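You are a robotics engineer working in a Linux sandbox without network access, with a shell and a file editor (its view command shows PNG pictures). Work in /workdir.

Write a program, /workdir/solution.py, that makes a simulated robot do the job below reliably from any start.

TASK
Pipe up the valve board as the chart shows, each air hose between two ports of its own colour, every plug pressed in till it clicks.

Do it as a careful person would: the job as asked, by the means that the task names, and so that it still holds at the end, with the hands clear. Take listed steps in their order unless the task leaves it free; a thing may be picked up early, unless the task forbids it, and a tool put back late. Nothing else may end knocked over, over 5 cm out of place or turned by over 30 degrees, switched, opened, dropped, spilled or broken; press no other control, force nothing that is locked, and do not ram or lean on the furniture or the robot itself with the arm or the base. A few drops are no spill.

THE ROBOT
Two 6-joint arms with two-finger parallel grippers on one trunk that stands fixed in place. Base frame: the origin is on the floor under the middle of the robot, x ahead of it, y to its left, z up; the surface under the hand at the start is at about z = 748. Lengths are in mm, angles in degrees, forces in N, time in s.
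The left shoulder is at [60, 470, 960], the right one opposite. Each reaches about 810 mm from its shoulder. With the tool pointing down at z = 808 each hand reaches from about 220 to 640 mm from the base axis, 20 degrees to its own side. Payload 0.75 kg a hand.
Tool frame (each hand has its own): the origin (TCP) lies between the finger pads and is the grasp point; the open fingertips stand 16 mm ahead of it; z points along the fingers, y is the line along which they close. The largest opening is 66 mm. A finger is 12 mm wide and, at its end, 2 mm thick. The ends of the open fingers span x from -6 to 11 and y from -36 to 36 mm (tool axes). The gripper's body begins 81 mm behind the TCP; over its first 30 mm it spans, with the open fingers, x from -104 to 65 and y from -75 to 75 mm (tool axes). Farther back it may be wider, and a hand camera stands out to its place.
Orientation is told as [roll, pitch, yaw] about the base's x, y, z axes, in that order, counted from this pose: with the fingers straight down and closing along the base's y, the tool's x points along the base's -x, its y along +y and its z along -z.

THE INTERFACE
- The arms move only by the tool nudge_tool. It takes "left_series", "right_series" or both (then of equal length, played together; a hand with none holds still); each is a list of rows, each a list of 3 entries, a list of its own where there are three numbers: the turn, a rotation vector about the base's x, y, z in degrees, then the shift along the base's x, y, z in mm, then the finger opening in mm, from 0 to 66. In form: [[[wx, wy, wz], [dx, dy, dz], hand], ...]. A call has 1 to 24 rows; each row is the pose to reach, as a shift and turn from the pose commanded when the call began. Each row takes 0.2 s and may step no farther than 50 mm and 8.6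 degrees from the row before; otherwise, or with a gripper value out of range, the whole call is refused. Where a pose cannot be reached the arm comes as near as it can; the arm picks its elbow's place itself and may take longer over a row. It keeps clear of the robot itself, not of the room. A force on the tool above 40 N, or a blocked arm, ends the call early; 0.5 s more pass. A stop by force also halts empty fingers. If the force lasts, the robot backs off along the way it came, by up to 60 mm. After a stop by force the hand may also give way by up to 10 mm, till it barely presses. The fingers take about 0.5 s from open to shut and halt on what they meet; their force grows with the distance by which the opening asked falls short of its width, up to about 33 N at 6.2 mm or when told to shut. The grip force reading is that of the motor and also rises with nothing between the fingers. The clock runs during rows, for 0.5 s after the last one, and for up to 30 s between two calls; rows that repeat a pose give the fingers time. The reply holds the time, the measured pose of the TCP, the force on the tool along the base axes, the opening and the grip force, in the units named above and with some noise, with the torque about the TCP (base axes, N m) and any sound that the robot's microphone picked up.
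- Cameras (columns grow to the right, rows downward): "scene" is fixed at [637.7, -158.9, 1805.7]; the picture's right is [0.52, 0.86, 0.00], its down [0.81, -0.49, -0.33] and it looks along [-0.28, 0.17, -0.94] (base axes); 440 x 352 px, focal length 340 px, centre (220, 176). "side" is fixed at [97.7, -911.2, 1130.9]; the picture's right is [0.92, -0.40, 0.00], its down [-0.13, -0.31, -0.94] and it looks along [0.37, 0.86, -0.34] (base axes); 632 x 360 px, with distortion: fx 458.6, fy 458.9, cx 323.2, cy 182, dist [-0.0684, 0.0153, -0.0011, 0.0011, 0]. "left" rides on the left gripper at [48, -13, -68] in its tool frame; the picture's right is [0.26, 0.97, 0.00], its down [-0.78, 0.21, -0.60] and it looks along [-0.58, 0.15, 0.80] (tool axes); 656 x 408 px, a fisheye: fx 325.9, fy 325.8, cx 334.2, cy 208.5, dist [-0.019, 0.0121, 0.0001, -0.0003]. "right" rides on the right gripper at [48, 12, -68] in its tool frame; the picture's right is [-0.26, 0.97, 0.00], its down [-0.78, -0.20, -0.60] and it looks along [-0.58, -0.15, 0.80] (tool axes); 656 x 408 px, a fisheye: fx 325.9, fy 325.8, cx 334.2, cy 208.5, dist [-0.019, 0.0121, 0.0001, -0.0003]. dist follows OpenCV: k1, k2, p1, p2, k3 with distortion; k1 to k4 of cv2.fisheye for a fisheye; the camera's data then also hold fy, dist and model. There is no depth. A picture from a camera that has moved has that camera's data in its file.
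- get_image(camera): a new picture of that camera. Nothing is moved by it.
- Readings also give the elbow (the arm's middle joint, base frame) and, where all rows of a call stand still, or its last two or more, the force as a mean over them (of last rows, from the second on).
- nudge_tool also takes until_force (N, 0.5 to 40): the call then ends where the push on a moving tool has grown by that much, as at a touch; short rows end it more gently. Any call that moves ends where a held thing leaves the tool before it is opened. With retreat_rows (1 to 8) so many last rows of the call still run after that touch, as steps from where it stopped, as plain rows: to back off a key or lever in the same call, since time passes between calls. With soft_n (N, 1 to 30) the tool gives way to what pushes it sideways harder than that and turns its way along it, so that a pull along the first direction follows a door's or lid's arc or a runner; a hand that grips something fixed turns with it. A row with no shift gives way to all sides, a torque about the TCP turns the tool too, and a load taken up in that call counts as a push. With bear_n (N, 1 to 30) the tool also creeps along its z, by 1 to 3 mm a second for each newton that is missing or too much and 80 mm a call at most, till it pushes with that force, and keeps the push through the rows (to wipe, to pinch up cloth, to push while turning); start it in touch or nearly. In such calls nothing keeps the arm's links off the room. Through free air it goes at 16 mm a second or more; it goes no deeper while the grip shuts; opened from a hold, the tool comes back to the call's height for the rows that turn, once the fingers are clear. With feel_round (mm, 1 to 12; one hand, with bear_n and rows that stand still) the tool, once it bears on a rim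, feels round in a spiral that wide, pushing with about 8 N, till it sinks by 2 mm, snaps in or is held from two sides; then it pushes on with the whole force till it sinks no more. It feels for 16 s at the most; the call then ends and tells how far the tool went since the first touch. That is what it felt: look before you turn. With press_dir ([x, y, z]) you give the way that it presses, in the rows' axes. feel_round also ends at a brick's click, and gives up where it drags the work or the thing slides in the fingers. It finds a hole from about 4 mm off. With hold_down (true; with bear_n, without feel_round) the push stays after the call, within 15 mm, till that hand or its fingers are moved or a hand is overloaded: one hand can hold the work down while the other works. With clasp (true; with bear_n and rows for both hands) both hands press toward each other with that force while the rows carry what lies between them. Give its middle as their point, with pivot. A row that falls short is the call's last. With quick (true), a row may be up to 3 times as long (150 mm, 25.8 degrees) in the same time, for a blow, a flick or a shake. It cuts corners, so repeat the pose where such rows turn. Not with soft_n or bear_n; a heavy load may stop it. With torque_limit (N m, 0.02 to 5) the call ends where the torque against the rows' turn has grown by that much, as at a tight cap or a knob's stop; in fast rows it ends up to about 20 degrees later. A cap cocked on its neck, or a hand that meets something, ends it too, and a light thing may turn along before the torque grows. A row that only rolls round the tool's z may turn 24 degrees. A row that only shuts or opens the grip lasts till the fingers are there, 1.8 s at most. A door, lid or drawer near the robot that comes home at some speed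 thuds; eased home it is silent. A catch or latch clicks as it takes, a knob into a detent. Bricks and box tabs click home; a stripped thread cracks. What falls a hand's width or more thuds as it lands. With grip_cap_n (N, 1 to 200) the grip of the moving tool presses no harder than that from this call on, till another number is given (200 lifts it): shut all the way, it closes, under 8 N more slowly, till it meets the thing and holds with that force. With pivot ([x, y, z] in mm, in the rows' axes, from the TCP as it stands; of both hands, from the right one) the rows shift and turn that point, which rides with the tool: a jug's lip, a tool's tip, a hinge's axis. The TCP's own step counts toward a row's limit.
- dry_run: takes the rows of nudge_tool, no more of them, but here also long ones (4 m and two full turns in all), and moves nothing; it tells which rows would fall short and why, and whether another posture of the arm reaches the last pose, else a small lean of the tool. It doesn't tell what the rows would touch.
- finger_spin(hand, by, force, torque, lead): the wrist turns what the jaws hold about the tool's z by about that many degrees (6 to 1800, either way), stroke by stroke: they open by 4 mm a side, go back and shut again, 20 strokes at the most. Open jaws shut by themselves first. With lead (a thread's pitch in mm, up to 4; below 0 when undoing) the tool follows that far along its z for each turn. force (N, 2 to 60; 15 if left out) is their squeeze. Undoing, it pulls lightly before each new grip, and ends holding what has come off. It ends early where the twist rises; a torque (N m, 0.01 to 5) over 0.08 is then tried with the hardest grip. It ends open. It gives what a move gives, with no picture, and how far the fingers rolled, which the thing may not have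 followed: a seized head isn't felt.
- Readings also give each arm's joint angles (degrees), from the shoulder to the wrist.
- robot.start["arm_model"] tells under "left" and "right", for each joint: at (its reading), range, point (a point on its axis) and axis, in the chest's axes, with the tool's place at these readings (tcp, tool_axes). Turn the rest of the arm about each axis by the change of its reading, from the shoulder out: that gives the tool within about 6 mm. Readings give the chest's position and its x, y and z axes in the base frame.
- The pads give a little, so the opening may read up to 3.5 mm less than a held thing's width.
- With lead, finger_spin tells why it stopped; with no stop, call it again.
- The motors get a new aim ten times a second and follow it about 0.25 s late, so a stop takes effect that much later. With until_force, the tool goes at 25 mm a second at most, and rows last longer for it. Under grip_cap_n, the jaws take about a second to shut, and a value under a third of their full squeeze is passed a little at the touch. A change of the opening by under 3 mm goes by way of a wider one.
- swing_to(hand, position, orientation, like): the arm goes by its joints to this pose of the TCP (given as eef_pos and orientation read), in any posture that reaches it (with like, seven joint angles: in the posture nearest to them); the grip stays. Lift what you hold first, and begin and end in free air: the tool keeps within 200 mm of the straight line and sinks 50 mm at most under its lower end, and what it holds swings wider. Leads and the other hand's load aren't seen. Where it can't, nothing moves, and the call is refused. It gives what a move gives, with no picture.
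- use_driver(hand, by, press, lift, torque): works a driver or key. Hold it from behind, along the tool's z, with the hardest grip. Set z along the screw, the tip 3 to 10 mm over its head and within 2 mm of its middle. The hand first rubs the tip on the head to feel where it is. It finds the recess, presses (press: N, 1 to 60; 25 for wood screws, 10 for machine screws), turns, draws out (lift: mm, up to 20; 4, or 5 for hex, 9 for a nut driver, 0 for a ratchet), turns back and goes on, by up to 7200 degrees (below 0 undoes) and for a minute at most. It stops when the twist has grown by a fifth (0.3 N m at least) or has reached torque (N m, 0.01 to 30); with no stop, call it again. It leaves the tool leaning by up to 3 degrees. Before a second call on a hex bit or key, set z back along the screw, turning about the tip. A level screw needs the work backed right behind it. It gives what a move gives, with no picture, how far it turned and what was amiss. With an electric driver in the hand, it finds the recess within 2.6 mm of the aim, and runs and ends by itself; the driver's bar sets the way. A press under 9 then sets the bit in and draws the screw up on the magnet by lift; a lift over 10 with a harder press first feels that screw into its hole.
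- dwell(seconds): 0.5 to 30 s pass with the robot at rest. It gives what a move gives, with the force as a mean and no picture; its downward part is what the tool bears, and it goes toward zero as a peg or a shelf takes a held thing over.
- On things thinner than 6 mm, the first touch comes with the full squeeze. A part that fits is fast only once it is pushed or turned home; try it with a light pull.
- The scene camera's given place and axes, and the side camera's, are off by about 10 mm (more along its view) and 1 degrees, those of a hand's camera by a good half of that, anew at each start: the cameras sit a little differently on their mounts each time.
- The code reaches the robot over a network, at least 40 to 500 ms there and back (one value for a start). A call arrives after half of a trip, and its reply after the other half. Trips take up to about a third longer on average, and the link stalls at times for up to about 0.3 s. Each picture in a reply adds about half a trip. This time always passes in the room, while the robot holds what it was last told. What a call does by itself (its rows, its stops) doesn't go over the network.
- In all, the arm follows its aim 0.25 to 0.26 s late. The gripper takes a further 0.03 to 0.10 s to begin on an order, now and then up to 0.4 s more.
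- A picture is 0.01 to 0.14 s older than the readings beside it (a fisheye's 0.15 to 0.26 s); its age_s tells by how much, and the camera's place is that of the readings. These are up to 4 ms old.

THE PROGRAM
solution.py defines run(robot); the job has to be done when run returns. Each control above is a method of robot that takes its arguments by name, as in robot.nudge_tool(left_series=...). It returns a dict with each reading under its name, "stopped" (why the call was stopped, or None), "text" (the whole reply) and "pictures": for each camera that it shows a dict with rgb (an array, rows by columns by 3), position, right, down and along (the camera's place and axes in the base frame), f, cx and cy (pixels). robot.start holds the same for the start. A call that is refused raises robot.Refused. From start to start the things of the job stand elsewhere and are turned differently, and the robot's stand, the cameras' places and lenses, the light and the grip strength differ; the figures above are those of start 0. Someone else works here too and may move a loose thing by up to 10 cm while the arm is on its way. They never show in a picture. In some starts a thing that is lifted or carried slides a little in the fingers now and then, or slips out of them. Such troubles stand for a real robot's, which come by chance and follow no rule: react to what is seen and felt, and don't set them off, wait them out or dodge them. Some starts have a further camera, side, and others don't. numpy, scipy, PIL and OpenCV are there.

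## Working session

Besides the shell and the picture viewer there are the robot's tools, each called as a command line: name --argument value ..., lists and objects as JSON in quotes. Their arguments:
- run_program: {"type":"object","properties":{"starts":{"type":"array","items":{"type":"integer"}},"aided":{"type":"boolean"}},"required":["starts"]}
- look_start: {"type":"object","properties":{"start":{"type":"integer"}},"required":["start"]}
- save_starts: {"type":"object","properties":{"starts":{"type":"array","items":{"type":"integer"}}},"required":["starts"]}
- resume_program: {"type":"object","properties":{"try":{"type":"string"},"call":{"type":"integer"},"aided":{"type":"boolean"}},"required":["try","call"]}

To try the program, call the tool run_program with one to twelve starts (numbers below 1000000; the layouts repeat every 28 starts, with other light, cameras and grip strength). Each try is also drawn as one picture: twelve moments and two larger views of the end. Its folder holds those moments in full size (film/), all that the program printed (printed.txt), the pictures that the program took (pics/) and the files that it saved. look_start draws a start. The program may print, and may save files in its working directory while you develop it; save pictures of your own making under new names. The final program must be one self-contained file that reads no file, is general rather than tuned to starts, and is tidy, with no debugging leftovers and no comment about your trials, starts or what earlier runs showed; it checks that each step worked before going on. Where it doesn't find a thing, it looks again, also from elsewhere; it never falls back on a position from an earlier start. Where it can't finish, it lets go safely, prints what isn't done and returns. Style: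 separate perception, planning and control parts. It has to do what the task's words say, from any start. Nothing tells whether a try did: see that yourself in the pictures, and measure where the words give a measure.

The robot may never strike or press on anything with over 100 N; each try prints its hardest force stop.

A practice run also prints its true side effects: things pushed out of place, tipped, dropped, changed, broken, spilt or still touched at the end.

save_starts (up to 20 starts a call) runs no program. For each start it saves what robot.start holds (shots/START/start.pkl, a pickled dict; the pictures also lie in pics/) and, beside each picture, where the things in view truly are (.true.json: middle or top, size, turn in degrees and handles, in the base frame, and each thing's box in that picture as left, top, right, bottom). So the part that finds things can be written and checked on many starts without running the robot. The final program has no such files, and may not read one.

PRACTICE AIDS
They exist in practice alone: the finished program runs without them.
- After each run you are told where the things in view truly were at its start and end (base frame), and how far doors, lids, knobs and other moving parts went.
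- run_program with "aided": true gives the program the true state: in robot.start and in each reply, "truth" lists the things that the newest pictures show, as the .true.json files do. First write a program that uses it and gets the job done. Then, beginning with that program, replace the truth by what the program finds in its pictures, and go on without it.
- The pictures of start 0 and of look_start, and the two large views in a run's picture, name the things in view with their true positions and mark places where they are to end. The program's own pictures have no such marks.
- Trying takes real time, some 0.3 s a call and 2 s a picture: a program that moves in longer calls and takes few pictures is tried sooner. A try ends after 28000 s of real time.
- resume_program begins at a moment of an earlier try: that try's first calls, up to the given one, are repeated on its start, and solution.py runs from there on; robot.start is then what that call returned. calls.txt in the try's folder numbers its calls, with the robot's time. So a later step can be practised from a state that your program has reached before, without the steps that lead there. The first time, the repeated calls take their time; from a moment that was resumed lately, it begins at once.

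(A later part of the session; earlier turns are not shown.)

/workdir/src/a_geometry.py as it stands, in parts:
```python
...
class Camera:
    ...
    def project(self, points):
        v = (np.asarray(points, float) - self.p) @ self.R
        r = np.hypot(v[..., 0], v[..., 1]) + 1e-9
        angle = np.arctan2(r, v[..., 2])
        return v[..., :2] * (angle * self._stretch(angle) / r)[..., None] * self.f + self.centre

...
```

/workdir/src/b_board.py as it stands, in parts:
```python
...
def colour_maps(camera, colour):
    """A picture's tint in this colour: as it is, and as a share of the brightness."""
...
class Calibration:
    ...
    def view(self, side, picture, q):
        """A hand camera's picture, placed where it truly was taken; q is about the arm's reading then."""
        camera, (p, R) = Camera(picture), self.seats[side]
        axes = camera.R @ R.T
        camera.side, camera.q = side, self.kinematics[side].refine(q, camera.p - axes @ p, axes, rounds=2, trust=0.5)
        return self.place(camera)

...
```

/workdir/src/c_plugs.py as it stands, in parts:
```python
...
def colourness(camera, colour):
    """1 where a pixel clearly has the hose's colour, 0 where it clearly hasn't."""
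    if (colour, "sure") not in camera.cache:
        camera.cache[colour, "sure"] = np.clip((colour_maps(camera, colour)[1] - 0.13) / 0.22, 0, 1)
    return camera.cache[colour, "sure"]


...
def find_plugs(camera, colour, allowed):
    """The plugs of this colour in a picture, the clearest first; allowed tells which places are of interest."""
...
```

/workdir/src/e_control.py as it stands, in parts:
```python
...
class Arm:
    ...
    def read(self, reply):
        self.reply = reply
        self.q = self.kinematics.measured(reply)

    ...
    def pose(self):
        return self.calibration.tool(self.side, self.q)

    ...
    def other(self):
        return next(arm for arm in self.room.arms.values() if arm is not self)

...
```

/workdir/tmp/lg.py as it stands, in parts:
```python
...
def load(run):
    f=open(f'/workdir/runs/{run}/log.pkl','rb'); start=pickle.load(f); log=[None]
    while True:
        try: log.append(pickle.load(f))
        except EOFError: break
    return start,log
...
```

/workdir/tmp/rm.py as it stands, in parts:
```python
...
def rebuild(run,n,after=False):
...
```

```bash
cd /workdir && cat > tmp/ho.py <<'E'
import re,glob,sys,numpy as np
rows=[]
for d in sorted(glob.glob('runs/01[0-35-9]*')):
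    try: L=open(d+'/log.txt').read().split('\n')
    except: continue
    last=None; kind=None; sight=None
    for i,l in enumerate(L):
        if 'at plug' in l: kind='pick'
        if ' grasp ' in l: kind='take'
        if 'closed' in l: last='c'
        m=re.search(r'hold \[(.*?)\] \[(.*?)\].*score (\S+) w (\S+)',l)
        if m and last=='c':
            c=np.array(m[1].split(),float); a=np.array(m[2].split(),float)
            rows.append((kind=='take',c[0],c[2],a[0],float(m[4]),float(m[3]))); last=None
r=np.array(rows)
for k in (0,1):
    s=r[r[:,0]==k]; print('take' if k else 'pick',len(s),'mean',s[:,1:5].mean(0).round(1),'sd',s[:,1:5].std(0).round(1))
    for lo,hi in ((0,3),(3,5),(5,7),(7,9),(9,11),(11,13),(13,20)):
        t=s[(s[:,2]>=lo)&(s[:,2]<hi)]
        if len(t): print('  z',lo,hi,len(t),'w',np.percentile(t[:,4],[0,25,50,75,100]).round(1),'x',t[:,1].mean().round(1),t[:,1].std().round(1))
s=r[r[:,4]<11.8]; print(s.round(1))
E
python3 tmp/ho.py
```

```text
pick 155 mean [ 0.4 12.3 54.9 12.4] sd [1.1 1.2 2.1 0.5]
  z 7 9 1 w [11.2 11.2 11.2 11.2 11.2] x 0.1 0.0
  z 9 11 15 w [11.5 12.2 12.4 12.6 12.8] x 0.6 1.0
  z 11 13 102 w [12.  12.4 12.6 12.7 13.3] x 0.6 0.9
  z 13 20 37 w [ 9.6 12.  12.4 12.6 13. ] x -0.2 1.4
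take 156 mean [ 3.7  8.2 54.6 12. ] sd [1.9 2.2 2.4 0.6]
  z 3 5 6 w [10.6 10.8 11.7 12.6 13. ] x 2.4 5.4
  z 5 7 32 w [10.5 12.  12.1 12.4 12.6] x 4.5 1.4
  z 7 9 76 w [10.8 11.9 12.3 12.4 12.9] x 4.1 1.1
  z 9 11 28 w [11.2 11.7 12.  12.3 12.6] x 3.5 1.2
  z 11 13 9 w [10.8 11.4 11.8 11.9 12.6] x 2.0 1.4
  z 13 20 5 w [10.8 10.9 11.1 11.9 12.6] x -0.4 1.3
[[ 1.  -0.6 12.7 55.  11.5  0.2]
 [ 1.  -2.2 14.9 55.2 11.1  0.4]
 [ 1.   1.7 11.4 54.8 11.4  0.4]
 [ 1.   4.2 11.9 57.1 10.9  0.4]
 [ 1.   2.   9.3 54.4 11.3  0.4]
 [ 1.   4.2  9.7 53.4 11.7  0.5]
 [ 1.   3.   8.1 58.2 11.4  0.3]
 [ 0.  -1.7 15.  54.6 11.4  0.4]
 [ 1.   1.3  9.6 55.5 11.2  0.4]
 [ 0.  -2.2 16.5 54.9 10.8  0.2]
 [ 1.   1.5 10.5 54.6 11.6  0.4]
 [ 1.  -9.5  3.4 54.6 11.1  0. ]
 [ 1.   4.8  9.  53.2 11.7  0.4]
 [ 1.   2.2  7.8 54.2 11.5  0.4]
 [ 1.   3.   7.5 55.4 11.1  0.5]
 [ 1.   5.2  9.1 56.4 11.3  0.4]
 [ 1.   5.   5.7 54.2 11.3  0.4]
 [ 1.   3.6  7.7 55.6 10.9  0.4]
 [ 1.   4.1  7.8 55.8 11.   0.4]
 [ 1.   5.2  5.4 52.3 10.5  0.2]
 [ 1.  -0.4 18.4 47.  10.9  0.3]
 [ 0.  -1.5 10.6 55.4 11.6  0.3]
 [ 0.   0.1  8.1 35.8 11.2  0.4]
 [ 1.   5.2  9.2 55.6 11.2  0.2]
 [ 1.   3.5  7.4 58.  11.1  0.3]
 [ 1.   5.1  8.1 55.  11.6  0.5]
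 [ 1.   3.6  5.4 54.6 11.7  0.6]
 [ 1.   3.1  8.2 58.1 11.4  0.6]
 [ 1.   6.   4.2 52.8 10.6  0.6]
 [ 1.   5.   6.  55.6 11.2  0.5]
 [ 1.   5.6  5.8 55.5 10.8  0.4]
 [ 1.   5.8  8.5 55.3 10.8  0.5]
 [ 1.  -0.3 14.6 63.4 10.8  0.2]
 [ 1.   5.2  4.2 55.2 10.7  0.2]
 [ 1.   5.1  7.5 54.2 10.9  0.5]
 [ 1.   3.9  8.1 54.5 11.4  0.3]
 [ 1.   4.8  8.  55.3 11.5  0.4]
 [ 1.   5.3  8.2 51.7 11.6  0.3]
 [ 1.   7.1  5.5 57.5 10.9  0.5]
 [ 0.  -2.6 13.7 56.2 11.   0.4]
 [ 1.   5.1  9.3 50.8 11.7  0.3]
 [ 0.  -5.3 15.6 54.5  9.6  0.2]
 [ 1.   3.2  7.6 53.7 11.1  0.4]
 [ 1.   4.4  8.7 55.3 11.2  0.4]
 [ 1.   5.8  6.1 58.  11.7  0.4]
 [ 0.   0.2 14.1 57.6 11.1  0.3]
 [ 1.   1.2 12.8 39.8 10.8  0.5]
 [ 1.   3.6  7.8 54.9 11.2  0.7]
 [ 0.   0.8 13.1 58.5 10.9  0.6]
 [ 0.   2.8  9.5 53.  11.5  0.4]
 [ 1.   5.7  8.  54.9 11.   0.5]
 [ 0.  -0.7 13.3 64.7 11.3  0.5]
 [ 0.  -0.8 15.1 54.6 11.2  0.4]]
```

```bash
cd /workdir && cat >> tmp/ho.py <<'E'
print('---')
g=r[r[:,5]>0.33]
d=g[:,1:3]-[1.5,11.2]; al=d@[0.82,0.57]; pe=d@[0.57,-0.82]
for name,v in (('along',al),('deep',pe)):
    for lo in range(-6,9,1):
        t=g[(v>=lo)&(v<lo+1)]
        if len(t): print(name,lo,len(t),np.percentile(t[:,4],[0,25,50,75]).round(1))
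E
python3 tmp/ho.py | sed -n '/---/,$p'; W=190 tmp/L 013_start13 180 192 'goal|reach miss|entry';  W=190 tmp/L 013_start13 243 320 'goal|reach miss|entry|push|sight'
```

```text
---
along -4 1 [12.1 12.1 12.1 12.1]
along -3 8 [11.2 12.2 12.4 12.4]
along -2 26 [11.  12.  12.4 12.6]
along -1 115 [10.6 12.2 12.5 12.6]
along 0 88 [10.8 12.1 12.4 12.6]
along 1 27 [10.9 12.1 12.5 12.6]
along 2 10 [10.8 12.  12.2 12.5]
deep -6 2 [11.1 11.3 11.5 11.7]
deep -5 8 [11.  11.4 12.2 12.7]
deep -4 7 [11.1 12.  12.4 12.6]
deep -3 28 [11.3 12.4 12.6 12.7]
deep -2 58 [10.8 12.4 12.5 12.6]
deep -1 42 [11.4 12.4 12.6 12.7]
deep 0 13 [10.9 12.  12.3 12.5]
deep 1 8 [11.2 11.3 11.9 11.9]
deep 2 14 [11.5 12.  12.2 12.5]
deep 3 24 [11.1 11.5 12.2 12.3]
deep 4 36 [10.8 12.1 12.3 12.5]
deep 5 17 [10.9 12.1 12.3 12.4]
deep 6 14 [10.8 11.8 12.  12.4]
deep 7 2 [10.9 11.4 11.8 12.2]
deep 8 2 [10.6 11.  11.4 11.9]
[180 369s] push 4 tip [-0.65 -0.76 -12.03] F [-8.1, -2.0, 11.1] w 12.8 ['snap']
[184 377s] entry [(0.0), (-0.7), (-1.3), (-2.0), (-2.7)]
[184 377s] SEAT left DOOR B -20
[184 377s] goal left [-200. 97. 67.] az -20 el 36 q [74. 33. 99. -81. 43. 114.]
[187 384s] hold [1.77 -0.1 11.47] [64.37 -1.18] tip [27.02 -0.35 23.58] score 0.33 w 12.2
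[187 384s] hover DOOR B -20 ports ['P', '1A', '3A', '3B', 'DOOR B', 'CLAMP A', 'CLAMP B'] local [-0.14 0.26 -0.39] q [66.1 42.39 84.49 -77.52 37.75 104.27]
[188 387s] TROUBLE the plug has turned in the left hand
[192 391s] entry [(0.0), (-0.7), (-1.3), (-2.0), (-2.7)]
[192 391s] entry [(0.0), (-0.7), (-1.3), (-2.0), (-2.7)]
[192 391s] SEAT left DOOR B 0
[192 391s] goal left [-205. 66. 66.] az 0 el 26 q [80. 49. 75. -73. 69. 116.]
[243 486s] sight [378.61 34.02 1035.28] [-0.24 0.06 -0.97] moved [0.42 0.26 -0.2] score 0.66 truth ([41.6, 8.4, -223.6], 2)
[243 486s] grasp 27.62165695068626 2.7863327709272943 toward 23.74202363864794
[245 491s] sight [378.84 36.27 1035.26] [-0.21 0.14 -0.97] moved [0.24 2.25 -0.02] score 0.78 truth ([41.1, 5.4, -223.6], 2)
[246 493s] reach miss [-1.09 -0.02 -0.74] [-1.09 -0.02 -0.74]
[248 494s] sight [379.18 36.45 1035.32] [-0.19 0.16 -0.97] moved [0.34 0.18 0.06] score 0.73 truth ([40.5, 5.1, -223.6], 2)
[249 496s] closed 12.5 33.0
[250 496s] hold [5.55 -0.16 8.6] [54.3 -0.21] tip [28.29 -0.21 24.94] score 0.43 w 12.5
[251 502s] entry [(0.0), (-0.7), (-1.3), (-2.0), (-2.7)]
[251 502s] SEAT right 3A 90
[251 502s] goal right [1. -172. 69.] az 90 el 36 q [3. 38. 89. 65. 66. -119.]
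[251 502s] goal left [-139. -9. 205.] az -30 el 35 q [69. 40. 57. -47. 46. 60.]
[254 512s] hold [5.94 -0. 7.56] [53.67 0.08] tip [28.5 0.02 24.14] score 0.48 w 12.4
[254 512s] hover 3A 90 ports ['3A', 'CLAMP A', 'REGULATOR', 'SHUTTLE A'] local [0.95 -0.37 -0.65] q [12.4 41.54 85.04 69. 59.64 -115.51]
[256 515s] reach miss [1.07 -0.5 0.95] [-0.51 0.37 -1.44]
[257 516s] try -1.7 0.0 tip [-0.16 -0.1 -1.71]
[258 518s] push 4 tip [-0.78 -0.09 -5.14] F [-0.9, 1.6, 7.2] w 12.4 ['snap']
[259 519s] push 7 tip [-0.3 -0.65 -7.23] F [-2.1, 0.8, 11.3] w 12.4 ['snap']
[260 520s] TEXT ['heard: snap']
[260 520s] push 11 tip [-0.73 -0.71 -11.91] F [7.8, 3.6, 11.9] w 12.3 ['snap']
[261 521s] push 13 tip [-0.58 -1.6 -12.18] F [5.5, -0.2, 18.7] w 12.3 ['snap']
[262 522s] push 4 tip [-0.65 -0.61 -12.14] F [-9.8, -1.1, 11.4] w 12.3 ['snap']
[266 529s] entry [(0.0), (-0.7), (-1.3), (-2.0), (-2.7)]
[266 529s] SEAT left CLAMP A -30
[266 529s] goal left [-194. 8. 67.] az -30 el 36 q [74. 43. 79. -72. 38. 96.]
[269 535s] hold [0.38 -0.06 13.54] [64.06 -1.63] tip [25.55 -0.41 25.79] score 0.57 w 10.8
[269 535s] hover CLAMP A -30 ports ['P', '1A', '1B', '3B', 'CLAMP A', 'CLAMP B'] local [0.2 0.34 -0.23] q [68.35 57.14 54.94 -59.39 37.47 76.39]
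[270 538s] TROUBLE the plug has turned in the left hand
[275 543s] TROUBLE something holds the left arm back
[277 543s] TROUBLE the left arm can't go straight there
[279 543s] offer [-109. -26. 220.] az -100 el 26 q [47. 55. 32. 56. 60. -69.]
[282 553s] grasp 70.4140835940709 4.828804897017318 toward 74.34932045353558
[284 557s] sight [419.74 -146.96 1021.72] [0.01 -0.04 -1.] moved [-0.61 -2.81 -0.83] score 0.37 truth ([113.2, 47.3, -209.7], 2)
[285 559s] reach miss [-0.67 -0.15 0.28] [-0.67 -0.15 0.28]
[287 560s] sight [420.21 -146.29 1021.95] [-0.01 -0.06 -1.] moved [0.47 0.66 0.23] score 0.22 truth ([112.9, 46.8, -210.0], 2)
[288 563s] closed 10.1 32.9
[289 564s] TROUBLE the right hand missed the blue hose
[297 575s] entry [(8.2), (7.8), (6.5), (5.1), (0.2)]
[297 575s] SEAT left CLAMP A -80
[297 575s] goal left [-132. 54. 66.] az -80 el 26 q [48. 40. 93. 111. 31. -131.]
[300 582s] hold [-0.31 -0.25 14.64] [63.35 -0.97] tip [24.71 -0.46 27.2] score 0.17 w 10.8
[300 582s] hover CLAMP A -80 ports ['3B', 'CLAMP A', 'CLAMP B', 'SHUTTLE B'] local [0.16 0.12 -0.32] q [52.04 52.96 69.19 96.3 24.47 -111.7]
[302 586s] reach miss [-2.3 1.04 -8.9] [-2.51 0.04 -4.36]
[303 588s] try -1.7 0.0 tip [3.03 -1.17 6.82]
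[304 590s] TROUBLE the plug didn't click into CLAMP A
[308 596s] entry [(0.0), (-0.7), (-1.3), (-2.0), (-2.7)]
[308 596s] entry [(8.3), (8.0), (6.4), (4.9), (0.0)]
[308 596s] SEAT left CLAMP A -80
[308 596s] goal left [-132. 55. 66.] az -80 el 27 q [48. 40. 92. 109. 30. -129.]
[311 603s] hold [-0.24 -0.37 14.61] [63.29 -0.23] tip [24.77 -0.43 27.19] score 0.21 w 10.8
[311 603s] hover CLAMP A -80 ports ['CLAMP A', 'CLAMP B', 'SHUTTLE B'] local [0.18 0.34 -0.46] q [51.97 52.92 69.13 93.72 24.68 -108.98]
[313 607s] reach miss [-2.13 0.53 -6.5] [-0.47 -0.01 -3.4]
[314 609s] try -1.7 0.0 tip [2.5 -1.33 5.96]
[315 611s] TROUBLE the plug didn't click into CLAMP A
[319 616s] entry [(0.0), (-0.7), (-1.3), (-2.0), (-2.7)]
[319 616s] entry [(8.4), (8.2), (6.6), (5.0), (0.1)]
[319 616s] SEAT left CLAMP A -20
[319 616s] goal left [-203. -6. 66.] az -20 el 27 q [79. 50. 71. -79. 52. 108.]
```

```bash
cd /workdir && W=170 tmp/L 013_start11 296 312 'goal|reach miss|entry|push|choice';  W=170 tmp/L 013_start11 360 412 'goal|reach miss|entry|push|choice'; W=170 tmp/L 013_start11 490 502 'goal|reach miss|entry|push|choice'; tmp/S 013_start9 | cut -c1-900; W=170 tmp/L 013_start9 495 560 'goal|reach miss|entry|push|choice'; cat tmp/pv.py
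```

```text
[298 603s] dangling [422.28 -328.36 1086.01] score 0.73 rel [40.02 99.8 -193.52] camera [415.17 -69.71 1096.63]
[298 603s] snared 15
[305 620s] TROUBLE the blue hose doesn't hang free
[373 756s] TROUBLE the blue hose doesn't hang free
[390 794s] TROUBLE the blue hose doesn't hang free
[403 816s] TROUBLE the blue hose doesn't hang free
[492 985s] dangling [476.83 -423.5 1112.35] score 0.49 rel [96.43 4.75 -166.95] camera [412.61 -70.47 1096.66]
[492 985s] snared 0
[499 1005s] TROUBLE the yellow hose doesn't hang free
== 013_start9
58 
 2A rl from l(574,200) | 89 r:2A@80 | 105 l:DOOR A@-90 | 145 LINK (2B, DOOR B) (right, left) right  589.15 -275.01 746.79 | 171 r:2B@80 | 187 l:DOOR B@-20 | 218 LINK (3A, CLAMP A) (right, left) right  460.47 -295.92 749.1  | 247 r:3A@90 | 262 l:CLAMP A@-10 | 291 LINK (3B, CLAMP B) (right, left) right  323.37 -333.54 747.82 | 318 r:3B@90 | 334 l:CLAMP B@-40 | 365 
 1B lr from l(523,258) | 392 l:1B@-80 | 406 !! the plug didnt click into 1B | 409 l:1B@-70 | 416 !! the plug didnt click into 1B | 442 l:1B@-90 | 457 r:SHUTTLE B@10 | 487 
 1A lr from l(352,214) | 506 !! the blue hose doesnt hang free | 519 !! the blue hose doesnt hang free | 528 !! the blue hose doesnt hang free | 541 !! the blue hose doesnt hang free | 567 
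 1A lr from l(418,199) | 592 !! the blue hose came up tangled | 618 
 1A lr from l(515,284) | 666 l:1A@-90 | 682 r:SHUTTLE A@20 | 710 
 P lr from l(326,179) | 738 l:P@-90 | 756 r:REGULATOR@30 | 784 END cpu 186 | 
[499 987s] snared 0
[506 1002s] TROUBLE the blue hose doesn't hang free
[519 1032s] hanging [353.72 33.97 1139.81] [-0.3 -0.04 -0.95] score 0.69 rel [14.49 -96.48 -74.59] truth ([6.0, 2.4, -0.2], 16)
[519 1032s] TROUBLE the blue hose doesn't hang free
[528 1044s] hanging [353.93 34.62 1141.11] [-0.29 -0.04 -0.96] score 0.70 rel [14.53 -95.12 -75.13] truth ([4.7, 1.7, -0.5], 16)
[528 1044s] TROUBLE the blue hose doesn't hang free
[541 1074s] hanging [360.87 35.78 1134.05] [-0.29 0. -0.96] score 0.71 rel [20.9 -95.12 -80.35] truth ([3.7, -1.8, -1.4], 17)
[541 1074s] TROUBLE the blue hose doesn't hang free
exec(open('/workdir/tmp/lg.py').read())
run=sys.argv[1]; start,log=load(run); ims=[]
for n in map(int,sys.argv[2:]):
    while log[n][0]!='get_image': n+=1
    p=list(log[n][2]['pictures'].values())[0]; im=cv2.imdecode(p['rgb'],1)[...,::-1].copy()
    s=408/im.shape[0]; im=cv2.resize(im,None,fx=s,fy=s); o=np.zeros((408,656,3),np.uint8); w=min(656,im.shape[1]); x0=(im.shape[1]-w)//2; o[:,:w]=im[:,x0:x0+w]
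    cv2.putText(o,'%d %s'%(n,log[n][1]['camera']),(5,20),0,0.6,(0,0,255),2); ims.append(o)
if len(ims)%2: ims.append(ims[0]*0)
cv2.imwrite('tmp/o.png',np.vstack([np.hstack(ims[i:i+2]) for i in range(0,len(ims),2)]))
```

```bash
cd /workdir && python3 tmp/pv.py 013_start11 297 300 302 304 491 494
```

```text
(no output)
```

View /workdir/tmp/o.png

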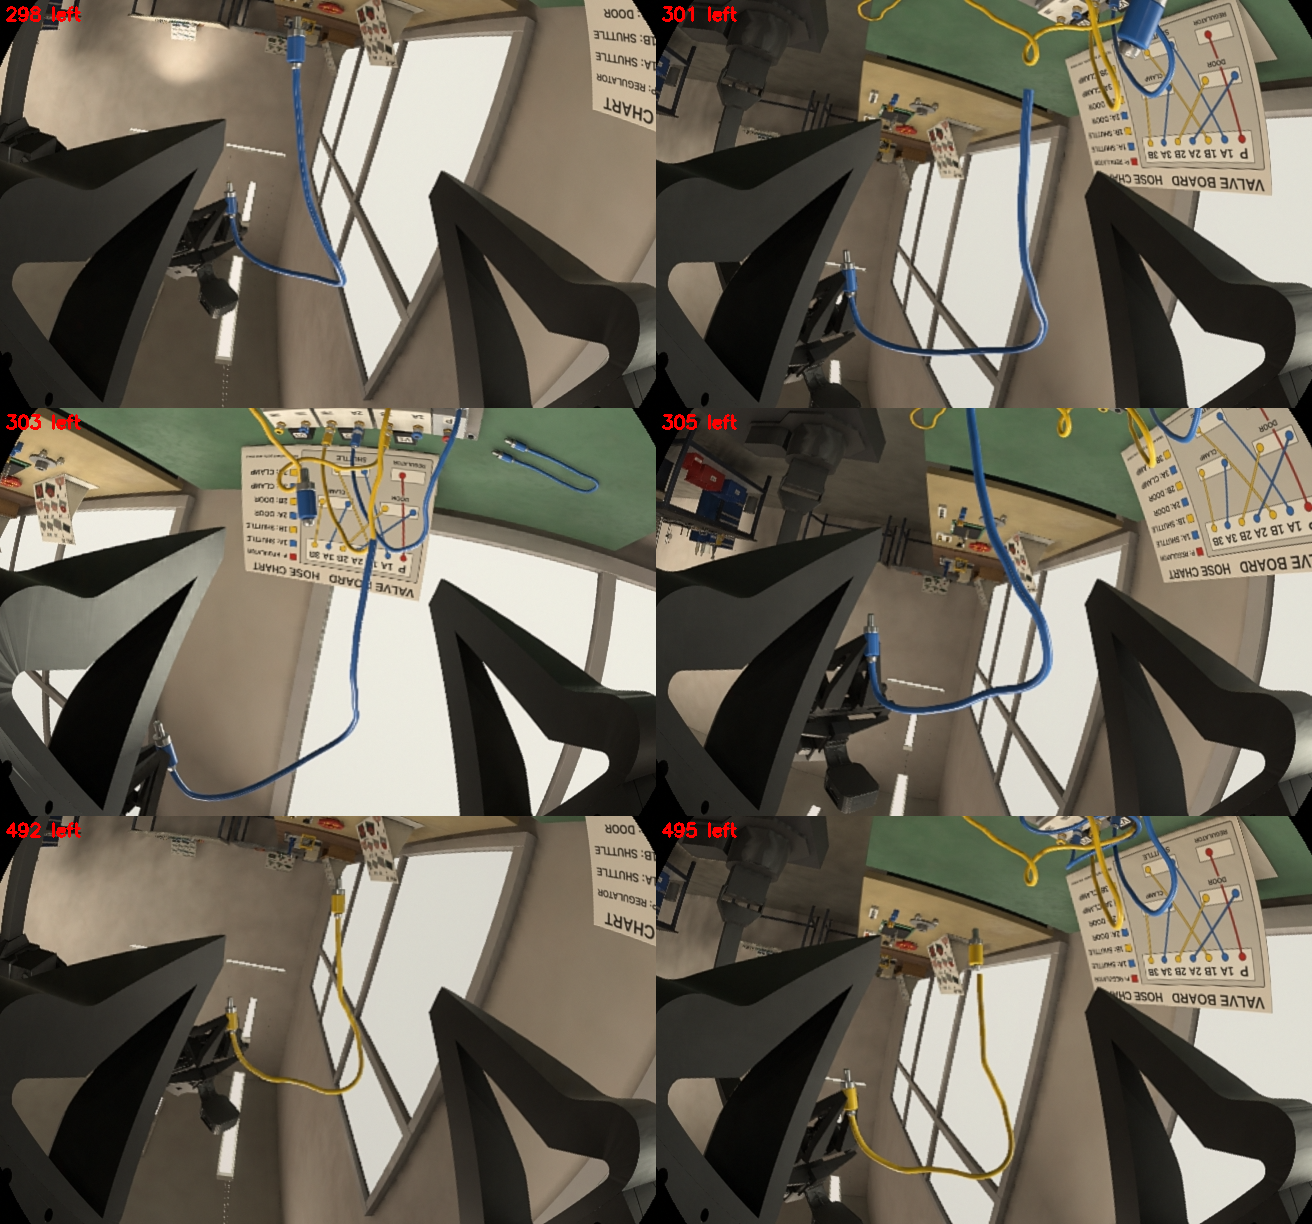

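```bash
cd /workdir && python3 tmp/pv.py 013_start11 367 369 385 387 398 400; sed -n '/^def find_plugs/,/^def lying_plugs/p;/^def hanging_plugs/,/^def held_plug/p' src/c_plugs.py | head -120
```

```text
def find_plugs(camera, colour, allowed):
    """The plugs of this colour in a picture, the clearest first; allowed tells which places are of interest."""
    mask = cv2.morphologyEx((colourness(camera, colour) > 0.5).astype(np.uint8), cv2.MORPH_CLOSE, np.ones((3, 3)))
    thickness = cv2.GaussianBlur(cv2.distanceTransform(mask, cv2.DIST_L2, 5), (0, 0), 1.0)
    rows, columns = np.nonzero((thickness == cv2.dilate(thickness, np.ones((7, 7)))) & (thickness > 2.8))
    turn, tilt, shift, size = np.array(list(itertools.product(
        np.radians(np.arange(0, 360, 15)), np.radians([-40, 0, 40]), (-3, 0, 3), (0.72, 0.86, 1)))).T
    guesses = []
    for row, column in zip(rows, columns):
        ray, distance = camera.ray([column, row]), BARREL_RADIUS * camera.f[0] / (thickness[row, column] + 0.3)
        if not allowed(camera.p + np.outer((0.72, 0.86, 1, 1.1), ray) * distance).any():
            continue
        u = unit(np.cross(ray, camera.R[:, 1]))
        axes = (np.outer(np.cos(turn), u) + np.outer(np.sin(turn), np.cross(ray, u))) * np.cos(tilt)[:, None] + np.outer(np.sin(tilt), ray)
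        centres = camera.p + np.outer(size * distance, ray) + shift[:, None] * axes
        scores = plug_scores(camera, colour, centres, axes)
        best = np.argmax(scores)
        guesses.append(Plug(colour, centres[best], axes[best], score=scores[best]))
    plugs = []
    for guess in sorted(guesses, key=lambda plug: -plug.score)[:12]:
        if guess.score > 0.3:
            plug = fit_plug(camera, guess.blurred(0.2 * np.linalg.norm(guess.centre - camera.p), 25))
            if plug.score > 0.3 and allowed(plug.centre[None])[0]:
                plugs.append(plug)
    plugs.sort(key=lambda plug: -plug.score)
    return [plug for i, plug in enumerate(plugs) if all(
        np.linalg.norm(np.cross(other.centre - camera.p, unit(plug.centre - camera.p))) > 9 for other in plugs[:i])]


def side_by_side(plugs, reach=12.0):
    """The plugs, without the poorer sightings of one and the same."""
    plugs = sorted(plugs, key=lambda plug: -plug.score)
    return [plug for i, plug in enumerate(plugs) if all(np.linalg.norm(other.centre - plug.centre) > reach for other in plugs[:i])]


def lying_plugs(cameras, table_z, allowed):
def hanging_plugs(camera, held, expected):
    """The plugs that could be the free end of a hose that hangs from a held plug."""
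    def near(points):
        return ((np.linalg.norm(points[:, :2] - expected[:2], axis=1) < 190) & (np.abs(points[:, 2] - expected[2]) < 140)
                & (np.linalg.norm(points - held.centre, axis=1) > 60))

    return find_plugs(camera, held.colour, near)


def snared(camera, held, expected):
    """Whether a hose of another colour hangs on a held one; above the horizon nothing else has such colours."""
    across, z = np.meshgrid(np.arange(-160, 160), np.arange(camera.p[2], held.centre[2] + 90))
    points = (held.centre + expected) * [0.5, 0.5, 0] + across[..., None] * unit(np.cross(UP, expected - camera.p)) + z[..., None] * UP
    shares = {colour: camera.sample(colour_maps(camera, colour)[1], points) for colour in COLOURS}
    own = shares.pop(held.colour)
    count = np.sum((np.max(list(shares.values()), axis=0) > np.maximum(own + 0.05, 0.25)) & unhidden(camera, points))
    say('  snared', count)  #DEV
    return count > 150


def seated_score(camera, calibration, port):
    """How clearly a picture shows a plug that stands all the way down in a port."""
    expected = Plug(PORT_COLOUR[port], calibration.port(port) + COLLAR_END * UP, -UP)
    if not unhidden(camera, expected.centre[None])[0]:
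        return 0.0
    seen = track_plug(camera, expected.blurred((1, 1, 4), 3))
    say('  seated', port, (seen.centre - expected.centre).round(1), round(seen.score, 2))  #DEV
    return seen.score * (np.linalg.norm(seen.centre - expected.centre) < 4)


def table_maps(cameras, grid):
    """For each hose colour, where it lies on the table; each spot is taken from the nearest view that shows it."""
    nearness = np.array([unhidden(camera, grid) / np.linalg.norm(grid - camera.p, axis=-1) for camera in cameras])
    best = np.argmax(nearness, axis=0)
    return {colour: (np.choose(best, [camera.sample(colourness(camera, colour), grid) for camera in cameras]) > 0.45)
            & (nearness.max(axis=0) > 0) for colour in COLOURS}


def map_values(image, spots):
    cells = np.clip(np.round(spots).astype(int), 0, np.array(image.shape) - 1)
    return image[cells[..., 0], cells[..., 1]]


def covered_share(plug, maps, corner):
    """Follows a plug's hose over the table; returns the share of it that is left where it first goes under another."""
    own = cv2.GaussianBlur(maps[plug.colour].astype(np.float32), (0, 0), 1.5)
    others = np.any([seen for colour, seen in maps.items() if colour != plug.colour], axis=0)
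    hose = np.maximum(own, 0.85 * cv2.dilate(others.astype(np.uint8), np.ones((3, 3))))
    spot, angle = (plug.centre - 18 * plug.axis)[:2] - corner, np.radians(azimuth_of(-plug.axis))
    bends = np.radians(np.arange(-4, 4.1, 0.5))[:, None]  # for each mm
    for length in np.arange(0, HOSE_LENGTH - 30, 3):
        angles = angle + bends * np.minimum(np.arange(1, 23), 12)
        arcs = spot + np.cumsum(np.stack([np.cos(angles), np.sin(angles)], axis=-1), axis=1)
        scores = map_values(hose, arcs).mean(axis=1) - 4 * np.abs(bends[:, 0])
        best = np.argmax(scores)
        if scores[best] < 0.25:
            break
        spot, angle = arcs[best, 2], angles[best, 2]
        TRACE.append(spot)  #DEV
        if np.any(map_values(others, arcs[best, :3]) & (map_values(own, arcs[best, :3]) < 0.3)):
            return 1 - length / HOSE_LENGTH
    return 0.0


def judge_plugs(plugs, maps, corner):
    """Notes for each lying plug the room beside it, and how much of its hose lies under others."""
    taken = np.any(list(maps.values()), axis=0)
    along, offsets = np.arange(-12, 11)[:, None, None], np.arange(9.5, 24)
    for plug in plugs:
        line, across = plug.centre[:2] - corner + along * plug.axis[:2], unit(np.cross(UP, plug.axis))[:2]
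        blocked = sum(map_values(taken, line + sign * offsets[:, None] * across).sum(axis=0) > 2 for sign in (1, -1))
        plug.room = offsets[np.argmax(blocked > 0)] - BARREL_RADIUS if blocked.any() else 17.0
        plug.covered = covered_share(plug, maps, corner)
TRACE=[]  #DEV


# ======================================================================================
# Perception: the chart
# ======================================================================================

# The chart leans back.  Its pose is the middle of its foot and its turn, in the board's axes.
CHART_LEAN, CHART_WIDTH, CHART_HEIGHT = 60.0, 424.0, 262.0
# It shows each port as a dot: how far up its slope, and how far to the left.
CHART_DOTS = {name: np.array([217 + 0.83 * x, 70 + 0.72 * y]) for name, (x, y, _) in PORTS.items()}
```

View /workdir/tmp/o.png

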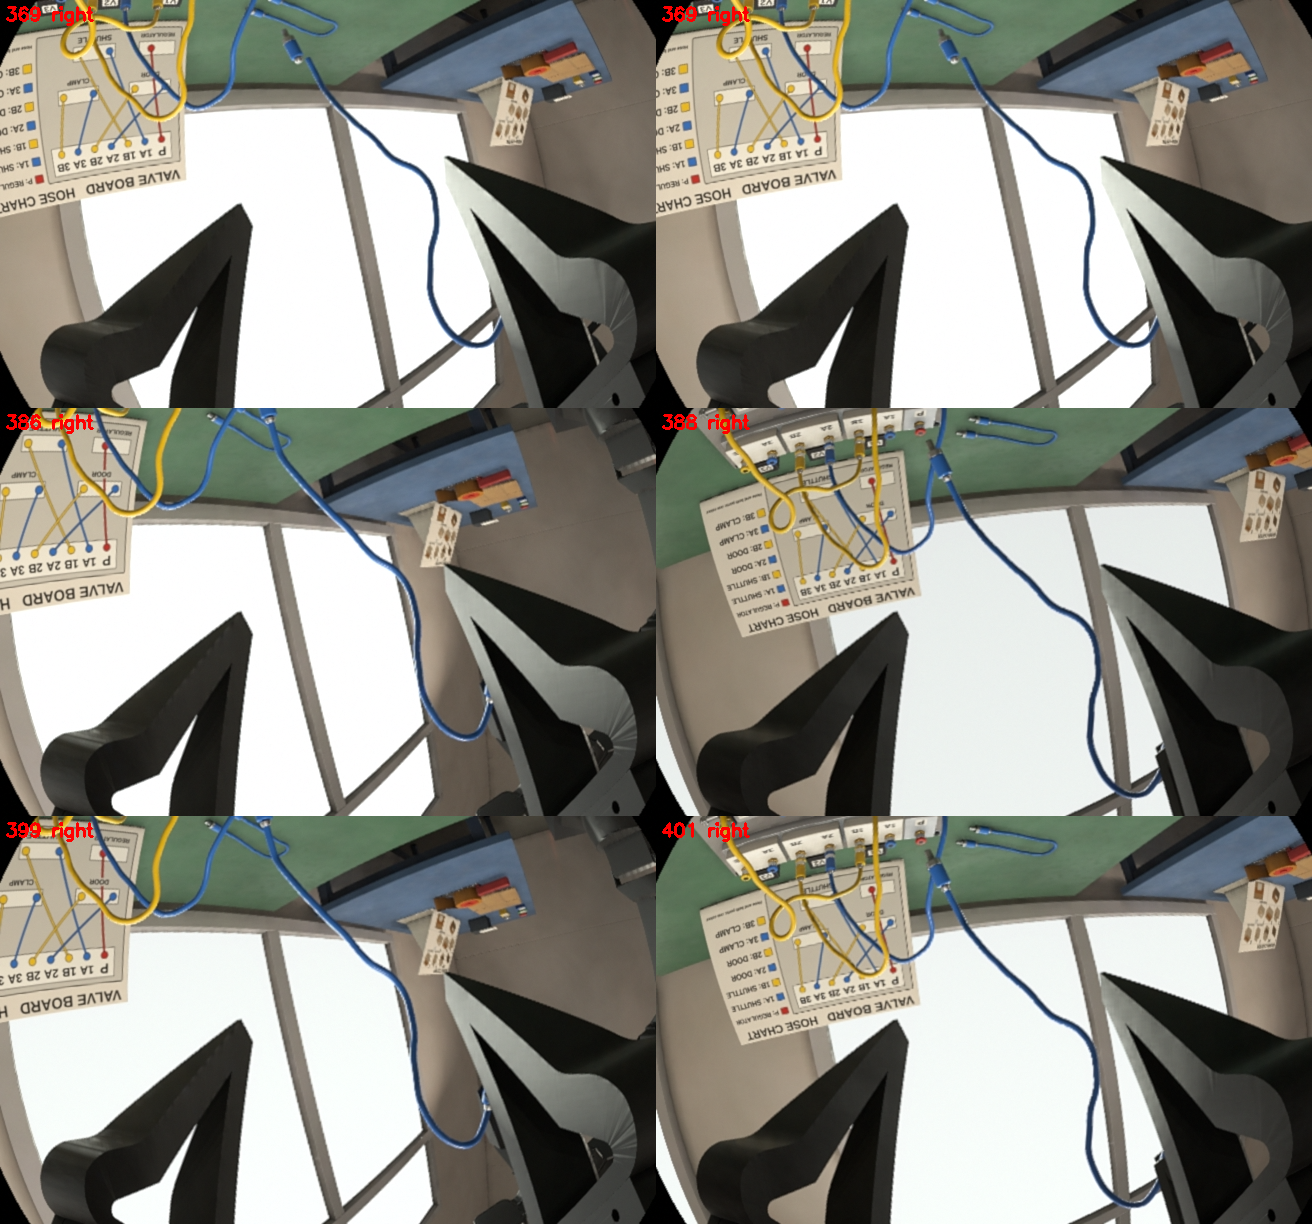

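```bash
cd /workdir && cat tmp/lg.py; sed -n '/^def colour_maps/,/^$/p' src/*.py; cat > tmp/hp.py <<'E'
exec(open('/workdir/tmp/rm.py').read())
def say(*a): pass
def viewat(run,n):
    job,room,log=rebuild(run,n)
    side=log[n][1]['camera']; pic=dict(log[n][2]['pictures'][side]); pic['rgb']=cv2.imdecode(pic['rgb'],1)
    arm=job.arms[side]; v=job.calibration.view(side,pic,arm.q); v.width=arm.opening
    return job,arm,v
if __name__=='__main__' and len(sys.argv)>2:
  run=sys.argv[1]
  for n in map(int,sys.argv[3:]):
    start,log=load(run)
    n=n-1
    while log[n][0]!='get_image': n+=1
    job,arm,v=viewat(run,n); colour=sys.argv[2]
    print(n,'holder',arm.other.pose[0].round(),'cam',v.p.round())
    for p in find_plugs(v,colour,lambda P:np.ones(len(P),bool))[:4]: print('   ',p.centre.round(),p.axis.round(2),round(p.score,2),v.project(p.centre[None]).round())
E
python3 tmp/hp.py 013_start11 blue 369 388 401; python3 tmp/hp.py 013_start11 yellow 495
```

```text
exec(open('/workdir/tmp/dv.py').read())
def load(run):
    f=open(f'/workdir/runs/{run}/log.pkl','rb'); start=pickle.load(f); log=[None]
    while True:
        try: log.append(pickle.load(f))
        except EOFError: break
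    return start,log
def cal(run,start,n=10**6):
    ns=sorted(int(os.path.basename(f)[:-4]) for f in glob.glob(f'/workdir/runs/{run}/state/*.pkl')); k=max([m for m in ns if m<=n] or ns[:1])
    st=pickle.load(open(f'/workdir/runs/{run}/state/{k}.pkl','rb'))
    C=Calibration(start,{k:Kinematics(start,k) for k in SIDES}); C.x=st['x']; C.cov=st['cov']; return C
def getview(C,log,n):
    _,kw,r=log[n]; c=kw['camera']; last=next(x[2] for x in log[n:0:-1] if x[0]!='get_image')
    p=dict(r['pictures'][c]); p['rgb']=cv2.imdecode(p['rgb'],1)
    if c not in SIDES: return p['rgb']
    v=C.view(c,p,C.kinematics[c].measured(last)); v.width=last[c+'_width']; v.truth=r.get('truth'); return v
def poses(run,a,b,side):
    start,log=load(run); C=cal(run,start,a)
    for n in range(a,b+1):
        name,kw,r=log[n]
        if name=='get_image': continue
        q=C.kinematics[side].measured(r); p,R=C.tool(side,q)
        print(n,name,[(k[0],len(v)) for k,v in kw.items() if 'series' in k],p,'az %.0f el %.0f'%(azimuth_of(R[:,2]),-np.degrees(np.arcsin(R[2,2]))),q.round(1),r[side+'_contact_force'],r[side+'_width'])
def colour_maps(camera, colour):
    """A picture's tint in this colour: as it is, and as a share of the brightness."""
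    if colour not in camera.cache:
        smooth = cv2.GaussianBlur(camera.rgb.astype(np.float32), (0, 0), 0.6)
        for name, tint in tints(smooth).items():
            camera.cache[name] = tint, np.clip(tint / (smooth.max(axis=2) + 20), 0, 0.45)
    return camera.cache[colour]

369 holder [ 339.  131. 1219.] cam [ 226. -105. 1110.]
388 holder [ 342.  130. 1214.] cam [ 170.  -38. 1067.]
    [ 605. -101.  793.] [-0.5   0.06 -0.86] 0.39 [[173.  48.]]
401 holder [ 341.  129. 1214.] cam [ 169.  -39. 1069.]
    [717. 197. 683.] [ 0.57 -0.62 -0.54] 0.37 [[329.  14.]]
    [ 600. -101.  796.] [-0.44  0.02 -0.9 ] 0.34 [[174.  48.]]
495 holder [ 341. -130. 1214.] cam [ 334.  173. 1107.]
```

```bash
cd /workdir && cat > tmp/hp2.py <<'E'
import sys; sys.argv=sys.argv[:1]
exec(open('/workdir/tmp/hp.py').read())
ims=[]
for n,c,(x,y) in ((369,'blue',(293,48)),(388,'blue',(285,55)),(401,'blue',(283,58)),(495,'yellow',(320,138))):
    job,arm,v=viewat('013_start11',n)
    sl=np.s_[max(0,y-45):max(0,y-45)+90,x-45:x+45]
    cn=colourness(v,c); mask=cv2.morphologyEx((cn>0.5).astype(np.uint8),cv2.MORPH_CLOSE,np.ones((3,3)))
    th=cv2.GaussianBlur(cv2.distanceTransform(mask,cv2.DIST_L2,5),(0,0),1.0)
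    print(n,th[sl].max(),v.rgb[y,x],colour_maps(v,c)[1][y,x])
    a=v.rgb[sl][...,::-1]; b=np.dstack([cn[sl]*255]*3).astype(np.uint8)
    ims.append(cv2.resize(np.vstack([a,b]),None,fx=3.5,fy=3.5,interpolation=cv2.INTER_NEAREST))
cv2.imwrite('tmp/o.png',np.hstack(ims))
E
python3 tmp/hp2.py; sed -n '/^def tints/,/^$/p' src/*.py; sed -n '110,185p' src/c_plugs.py
```

```text
369 5.5809693 [ 38  76 128] 0.45
388 7.686392 [ 35  72 121] 0.45
401 7.584175 [ 39  80 133] 0.45
495 20.932968 [123  94  21] 0.45
def tints(rgb):
    """How much of each hose colour every pixel holds."""
    r, g, b = np.moveaxis(rgb.astype(np.float32), -1, 0)
    return {"red": r - np.maximum(g, b),
            "yellow": np.minimum(r, 1.15 * g) - b - 2 * np.maximum(0, 0.75 * r - g),
            "blue": b - np.maximum(r, 0.5 * (r + g)) - 2 * np.maximum(0, g - b)}

    if ahead < 0.5 * height:
        ring(FERRULE_END, HOSE_RADIUS + 0.3, True, 1, (-1.5, 0, 1.5), 1)
    sides(BARREL_RADIUS - 0.2, (12, 14), 0)
    ring(COLLAR_END - 0.3, BARREL_RADIUS - 0.2, ahead < COLLAR_END, 1, (-5.4, -4.4, 4.4, 5.4), 0)
    if ahead > -0.8 * height:
        sides(TIP_RADIUS - 0.1, (20, 22.5, 25), 0)
        ring(TIP_END - 0.9, TIP_RADIUS - 0.8, ahead < TIP_END, 1, (-1.2, 0, 1.2), 0)
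    rows, frame = np.array(rows, float), np.array([axis, across, toward])
    return centre + rows[:, :3] @ frame, rows[:, 3:5] @ frame[:2], rows[:, 5] > 0


def contrast_edges(rgb, pixels, normals, reach):
    """How far along each normal the picture changes most steeply, and by how much."""
    found = [falling_edges(image, pixels, normals, reach) for image in (rgb, -rgb)]
    first = found[0][1] * np.exp(-0.5 * (found[0][0] / reach) ** 2) > found[1][1] * np.exp(-0.5 * (found[1][0] / reach) ** 2)
    return np.where(first, found[0], found[1])


def fit_plug(camera, prior, first=None, reaches=(3.0, 2.0, 1.2, 0.8, 0.7), shaded=False):
    """Updates a plug's pose on its edges in a picture; first is where to begin, if not at the prior."""
    first = first or prior
    x0, x = np.r_[prior.centre, prior.axis], np.r_[first.centre, first.axis]
    knowledge = np.linalg.inv(prior.cov)
    share, tint, grey = colour_maps(camera, prior.colour)[1], blend(camera, prior.colour), blend(camera, "grey")
    for reach in reaches:
        points, out, coloured = plug_edges(camera, x[:3], x[3:])
        pixels = camera.project(points)
        scale = camera.f[0] / np.linalg.norm(x[:3] - camera.p)
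        normals = unit(camera.project(points + out) - pixels)
        span = float(np.clip(np.round(reach * scale), 2, 12))
        off, fall = np.where(coloured, falling_edges(tint if reach < 1 else 200 * share, pixels, normals, span),
                             contrast_edges(grey, pixels, normals, span))
        seen = unhidden(camera, points)
        usual = np.where(coloured, max(np.percentile(fall[coloured], 50), 4), 16)
        strength = np.clip(fall / usual, 0, 1) ** 2 * seen * np.where(coloured, 1, 0.5 * (reach < 1.5))
        arms, normals3 = points - x[:3], np.stack([np.sum((camera.project(points + 0.1 * e) - pixels) * normals, axis=1) * 10
                                                   for e in np.eye(3)], axis=1)
        # A change of the axis turns the plug about its barrel's middle.
        jacobian = np.c_[normals3, np.cross(np.cross(arms, normals3), x[3:])]
        step, sigma = np.zeros(6), 0.45 + 0.05 * scale
        for gate in (span, 2 * sigma, 1.5 * sigma):
            weight = strength / sigma ** 2 / (1 + ((off - jacobian @ step) / gate) ** 2) ** 2
            information = knowledge + jacobian.T @ (jacobian * weight[:, None])
            step = np.linalg.solve(information, jacobian.T @ (weight * off) + knowledge @ (x0 - x))
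        x = np.r_[x[:3] + step[:3], unit(x[3:] + step[3:])]
    agrees = np.minimum(strength * 4, 1) * (np.abs(off - jacobian @ step) < 2 * sigma)
    rim = agrees[coloured].sum() / max(seen[coloured].sum(), 16)
    steel = (agrees[~coloured].sum() + 1) / (seen[~coloured].sum() + 2)
    score = plug_scores(camera, prior.colour, x[None, :3], x[None, 3:], shaded)[0] * rim * (0.6 + 0.4 * steel)
    return Plug(prior.colour, x[:3], x[3:], np.linalg.inv(information), score)


def track_plug(camera, prior):
    """Updates a plug's pose on a picture in which it may lie some millimetres from where it is expected."""
    across, _ = view_frame(camera, prior.centre, prior.axis)
    ray = unit(prior.centre - camera.p)
    steps = np.array(list(itertools.product(np.arange(-8, 8.1, 2), np.arange(-8, 8.1, 2), (-10, 0, 10))))
    centres = prior.centre + steps[:, :2] @ [across, np.cross(ray, across)]
    axes = unit(prior.axis + np.outer(np.radians(steps[:, 2]), across))
    best = np.argmax(plug_scores(camera, prior.colour, centres, axes) - 0.003 * np.abs(steps).sum(axis=1))
    return fit_plug(camera, prior, Plug(prior.colour, centres[best], axes[best]))


def held_plug(camera, held):
    """Where a plug lies between the fingers, in the tool's frame; it may have slid or turned since it was last seen."""
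    closing = np.array([0.0, 1.0, 0.0])
    centre, axis = held.centre * [1, 0, 1], unit(held.axis * [1, 0, 1])
    square = np.cross(closing, axis)
    steps = np.array(list(itertools.product(np.arange(-9, 9.1, 1.5), (-6, -3, 0, 3, 6), (-1, 0, 1))))
    centres = centre + steps @ [axis, square, closing]
    p, R = camera.tool

    def fitted(turn, doubt):
        prior = Plug(held.colour, centre, axis).blurred((4, 0.7, 4), (0.1, 1.5, 0.1))
        prior.cov[3:, 3:] += np.radians(doubt) ** 2 * np.outer(square, square)
        turned = R @ rot(turn * closing) @ axis
```

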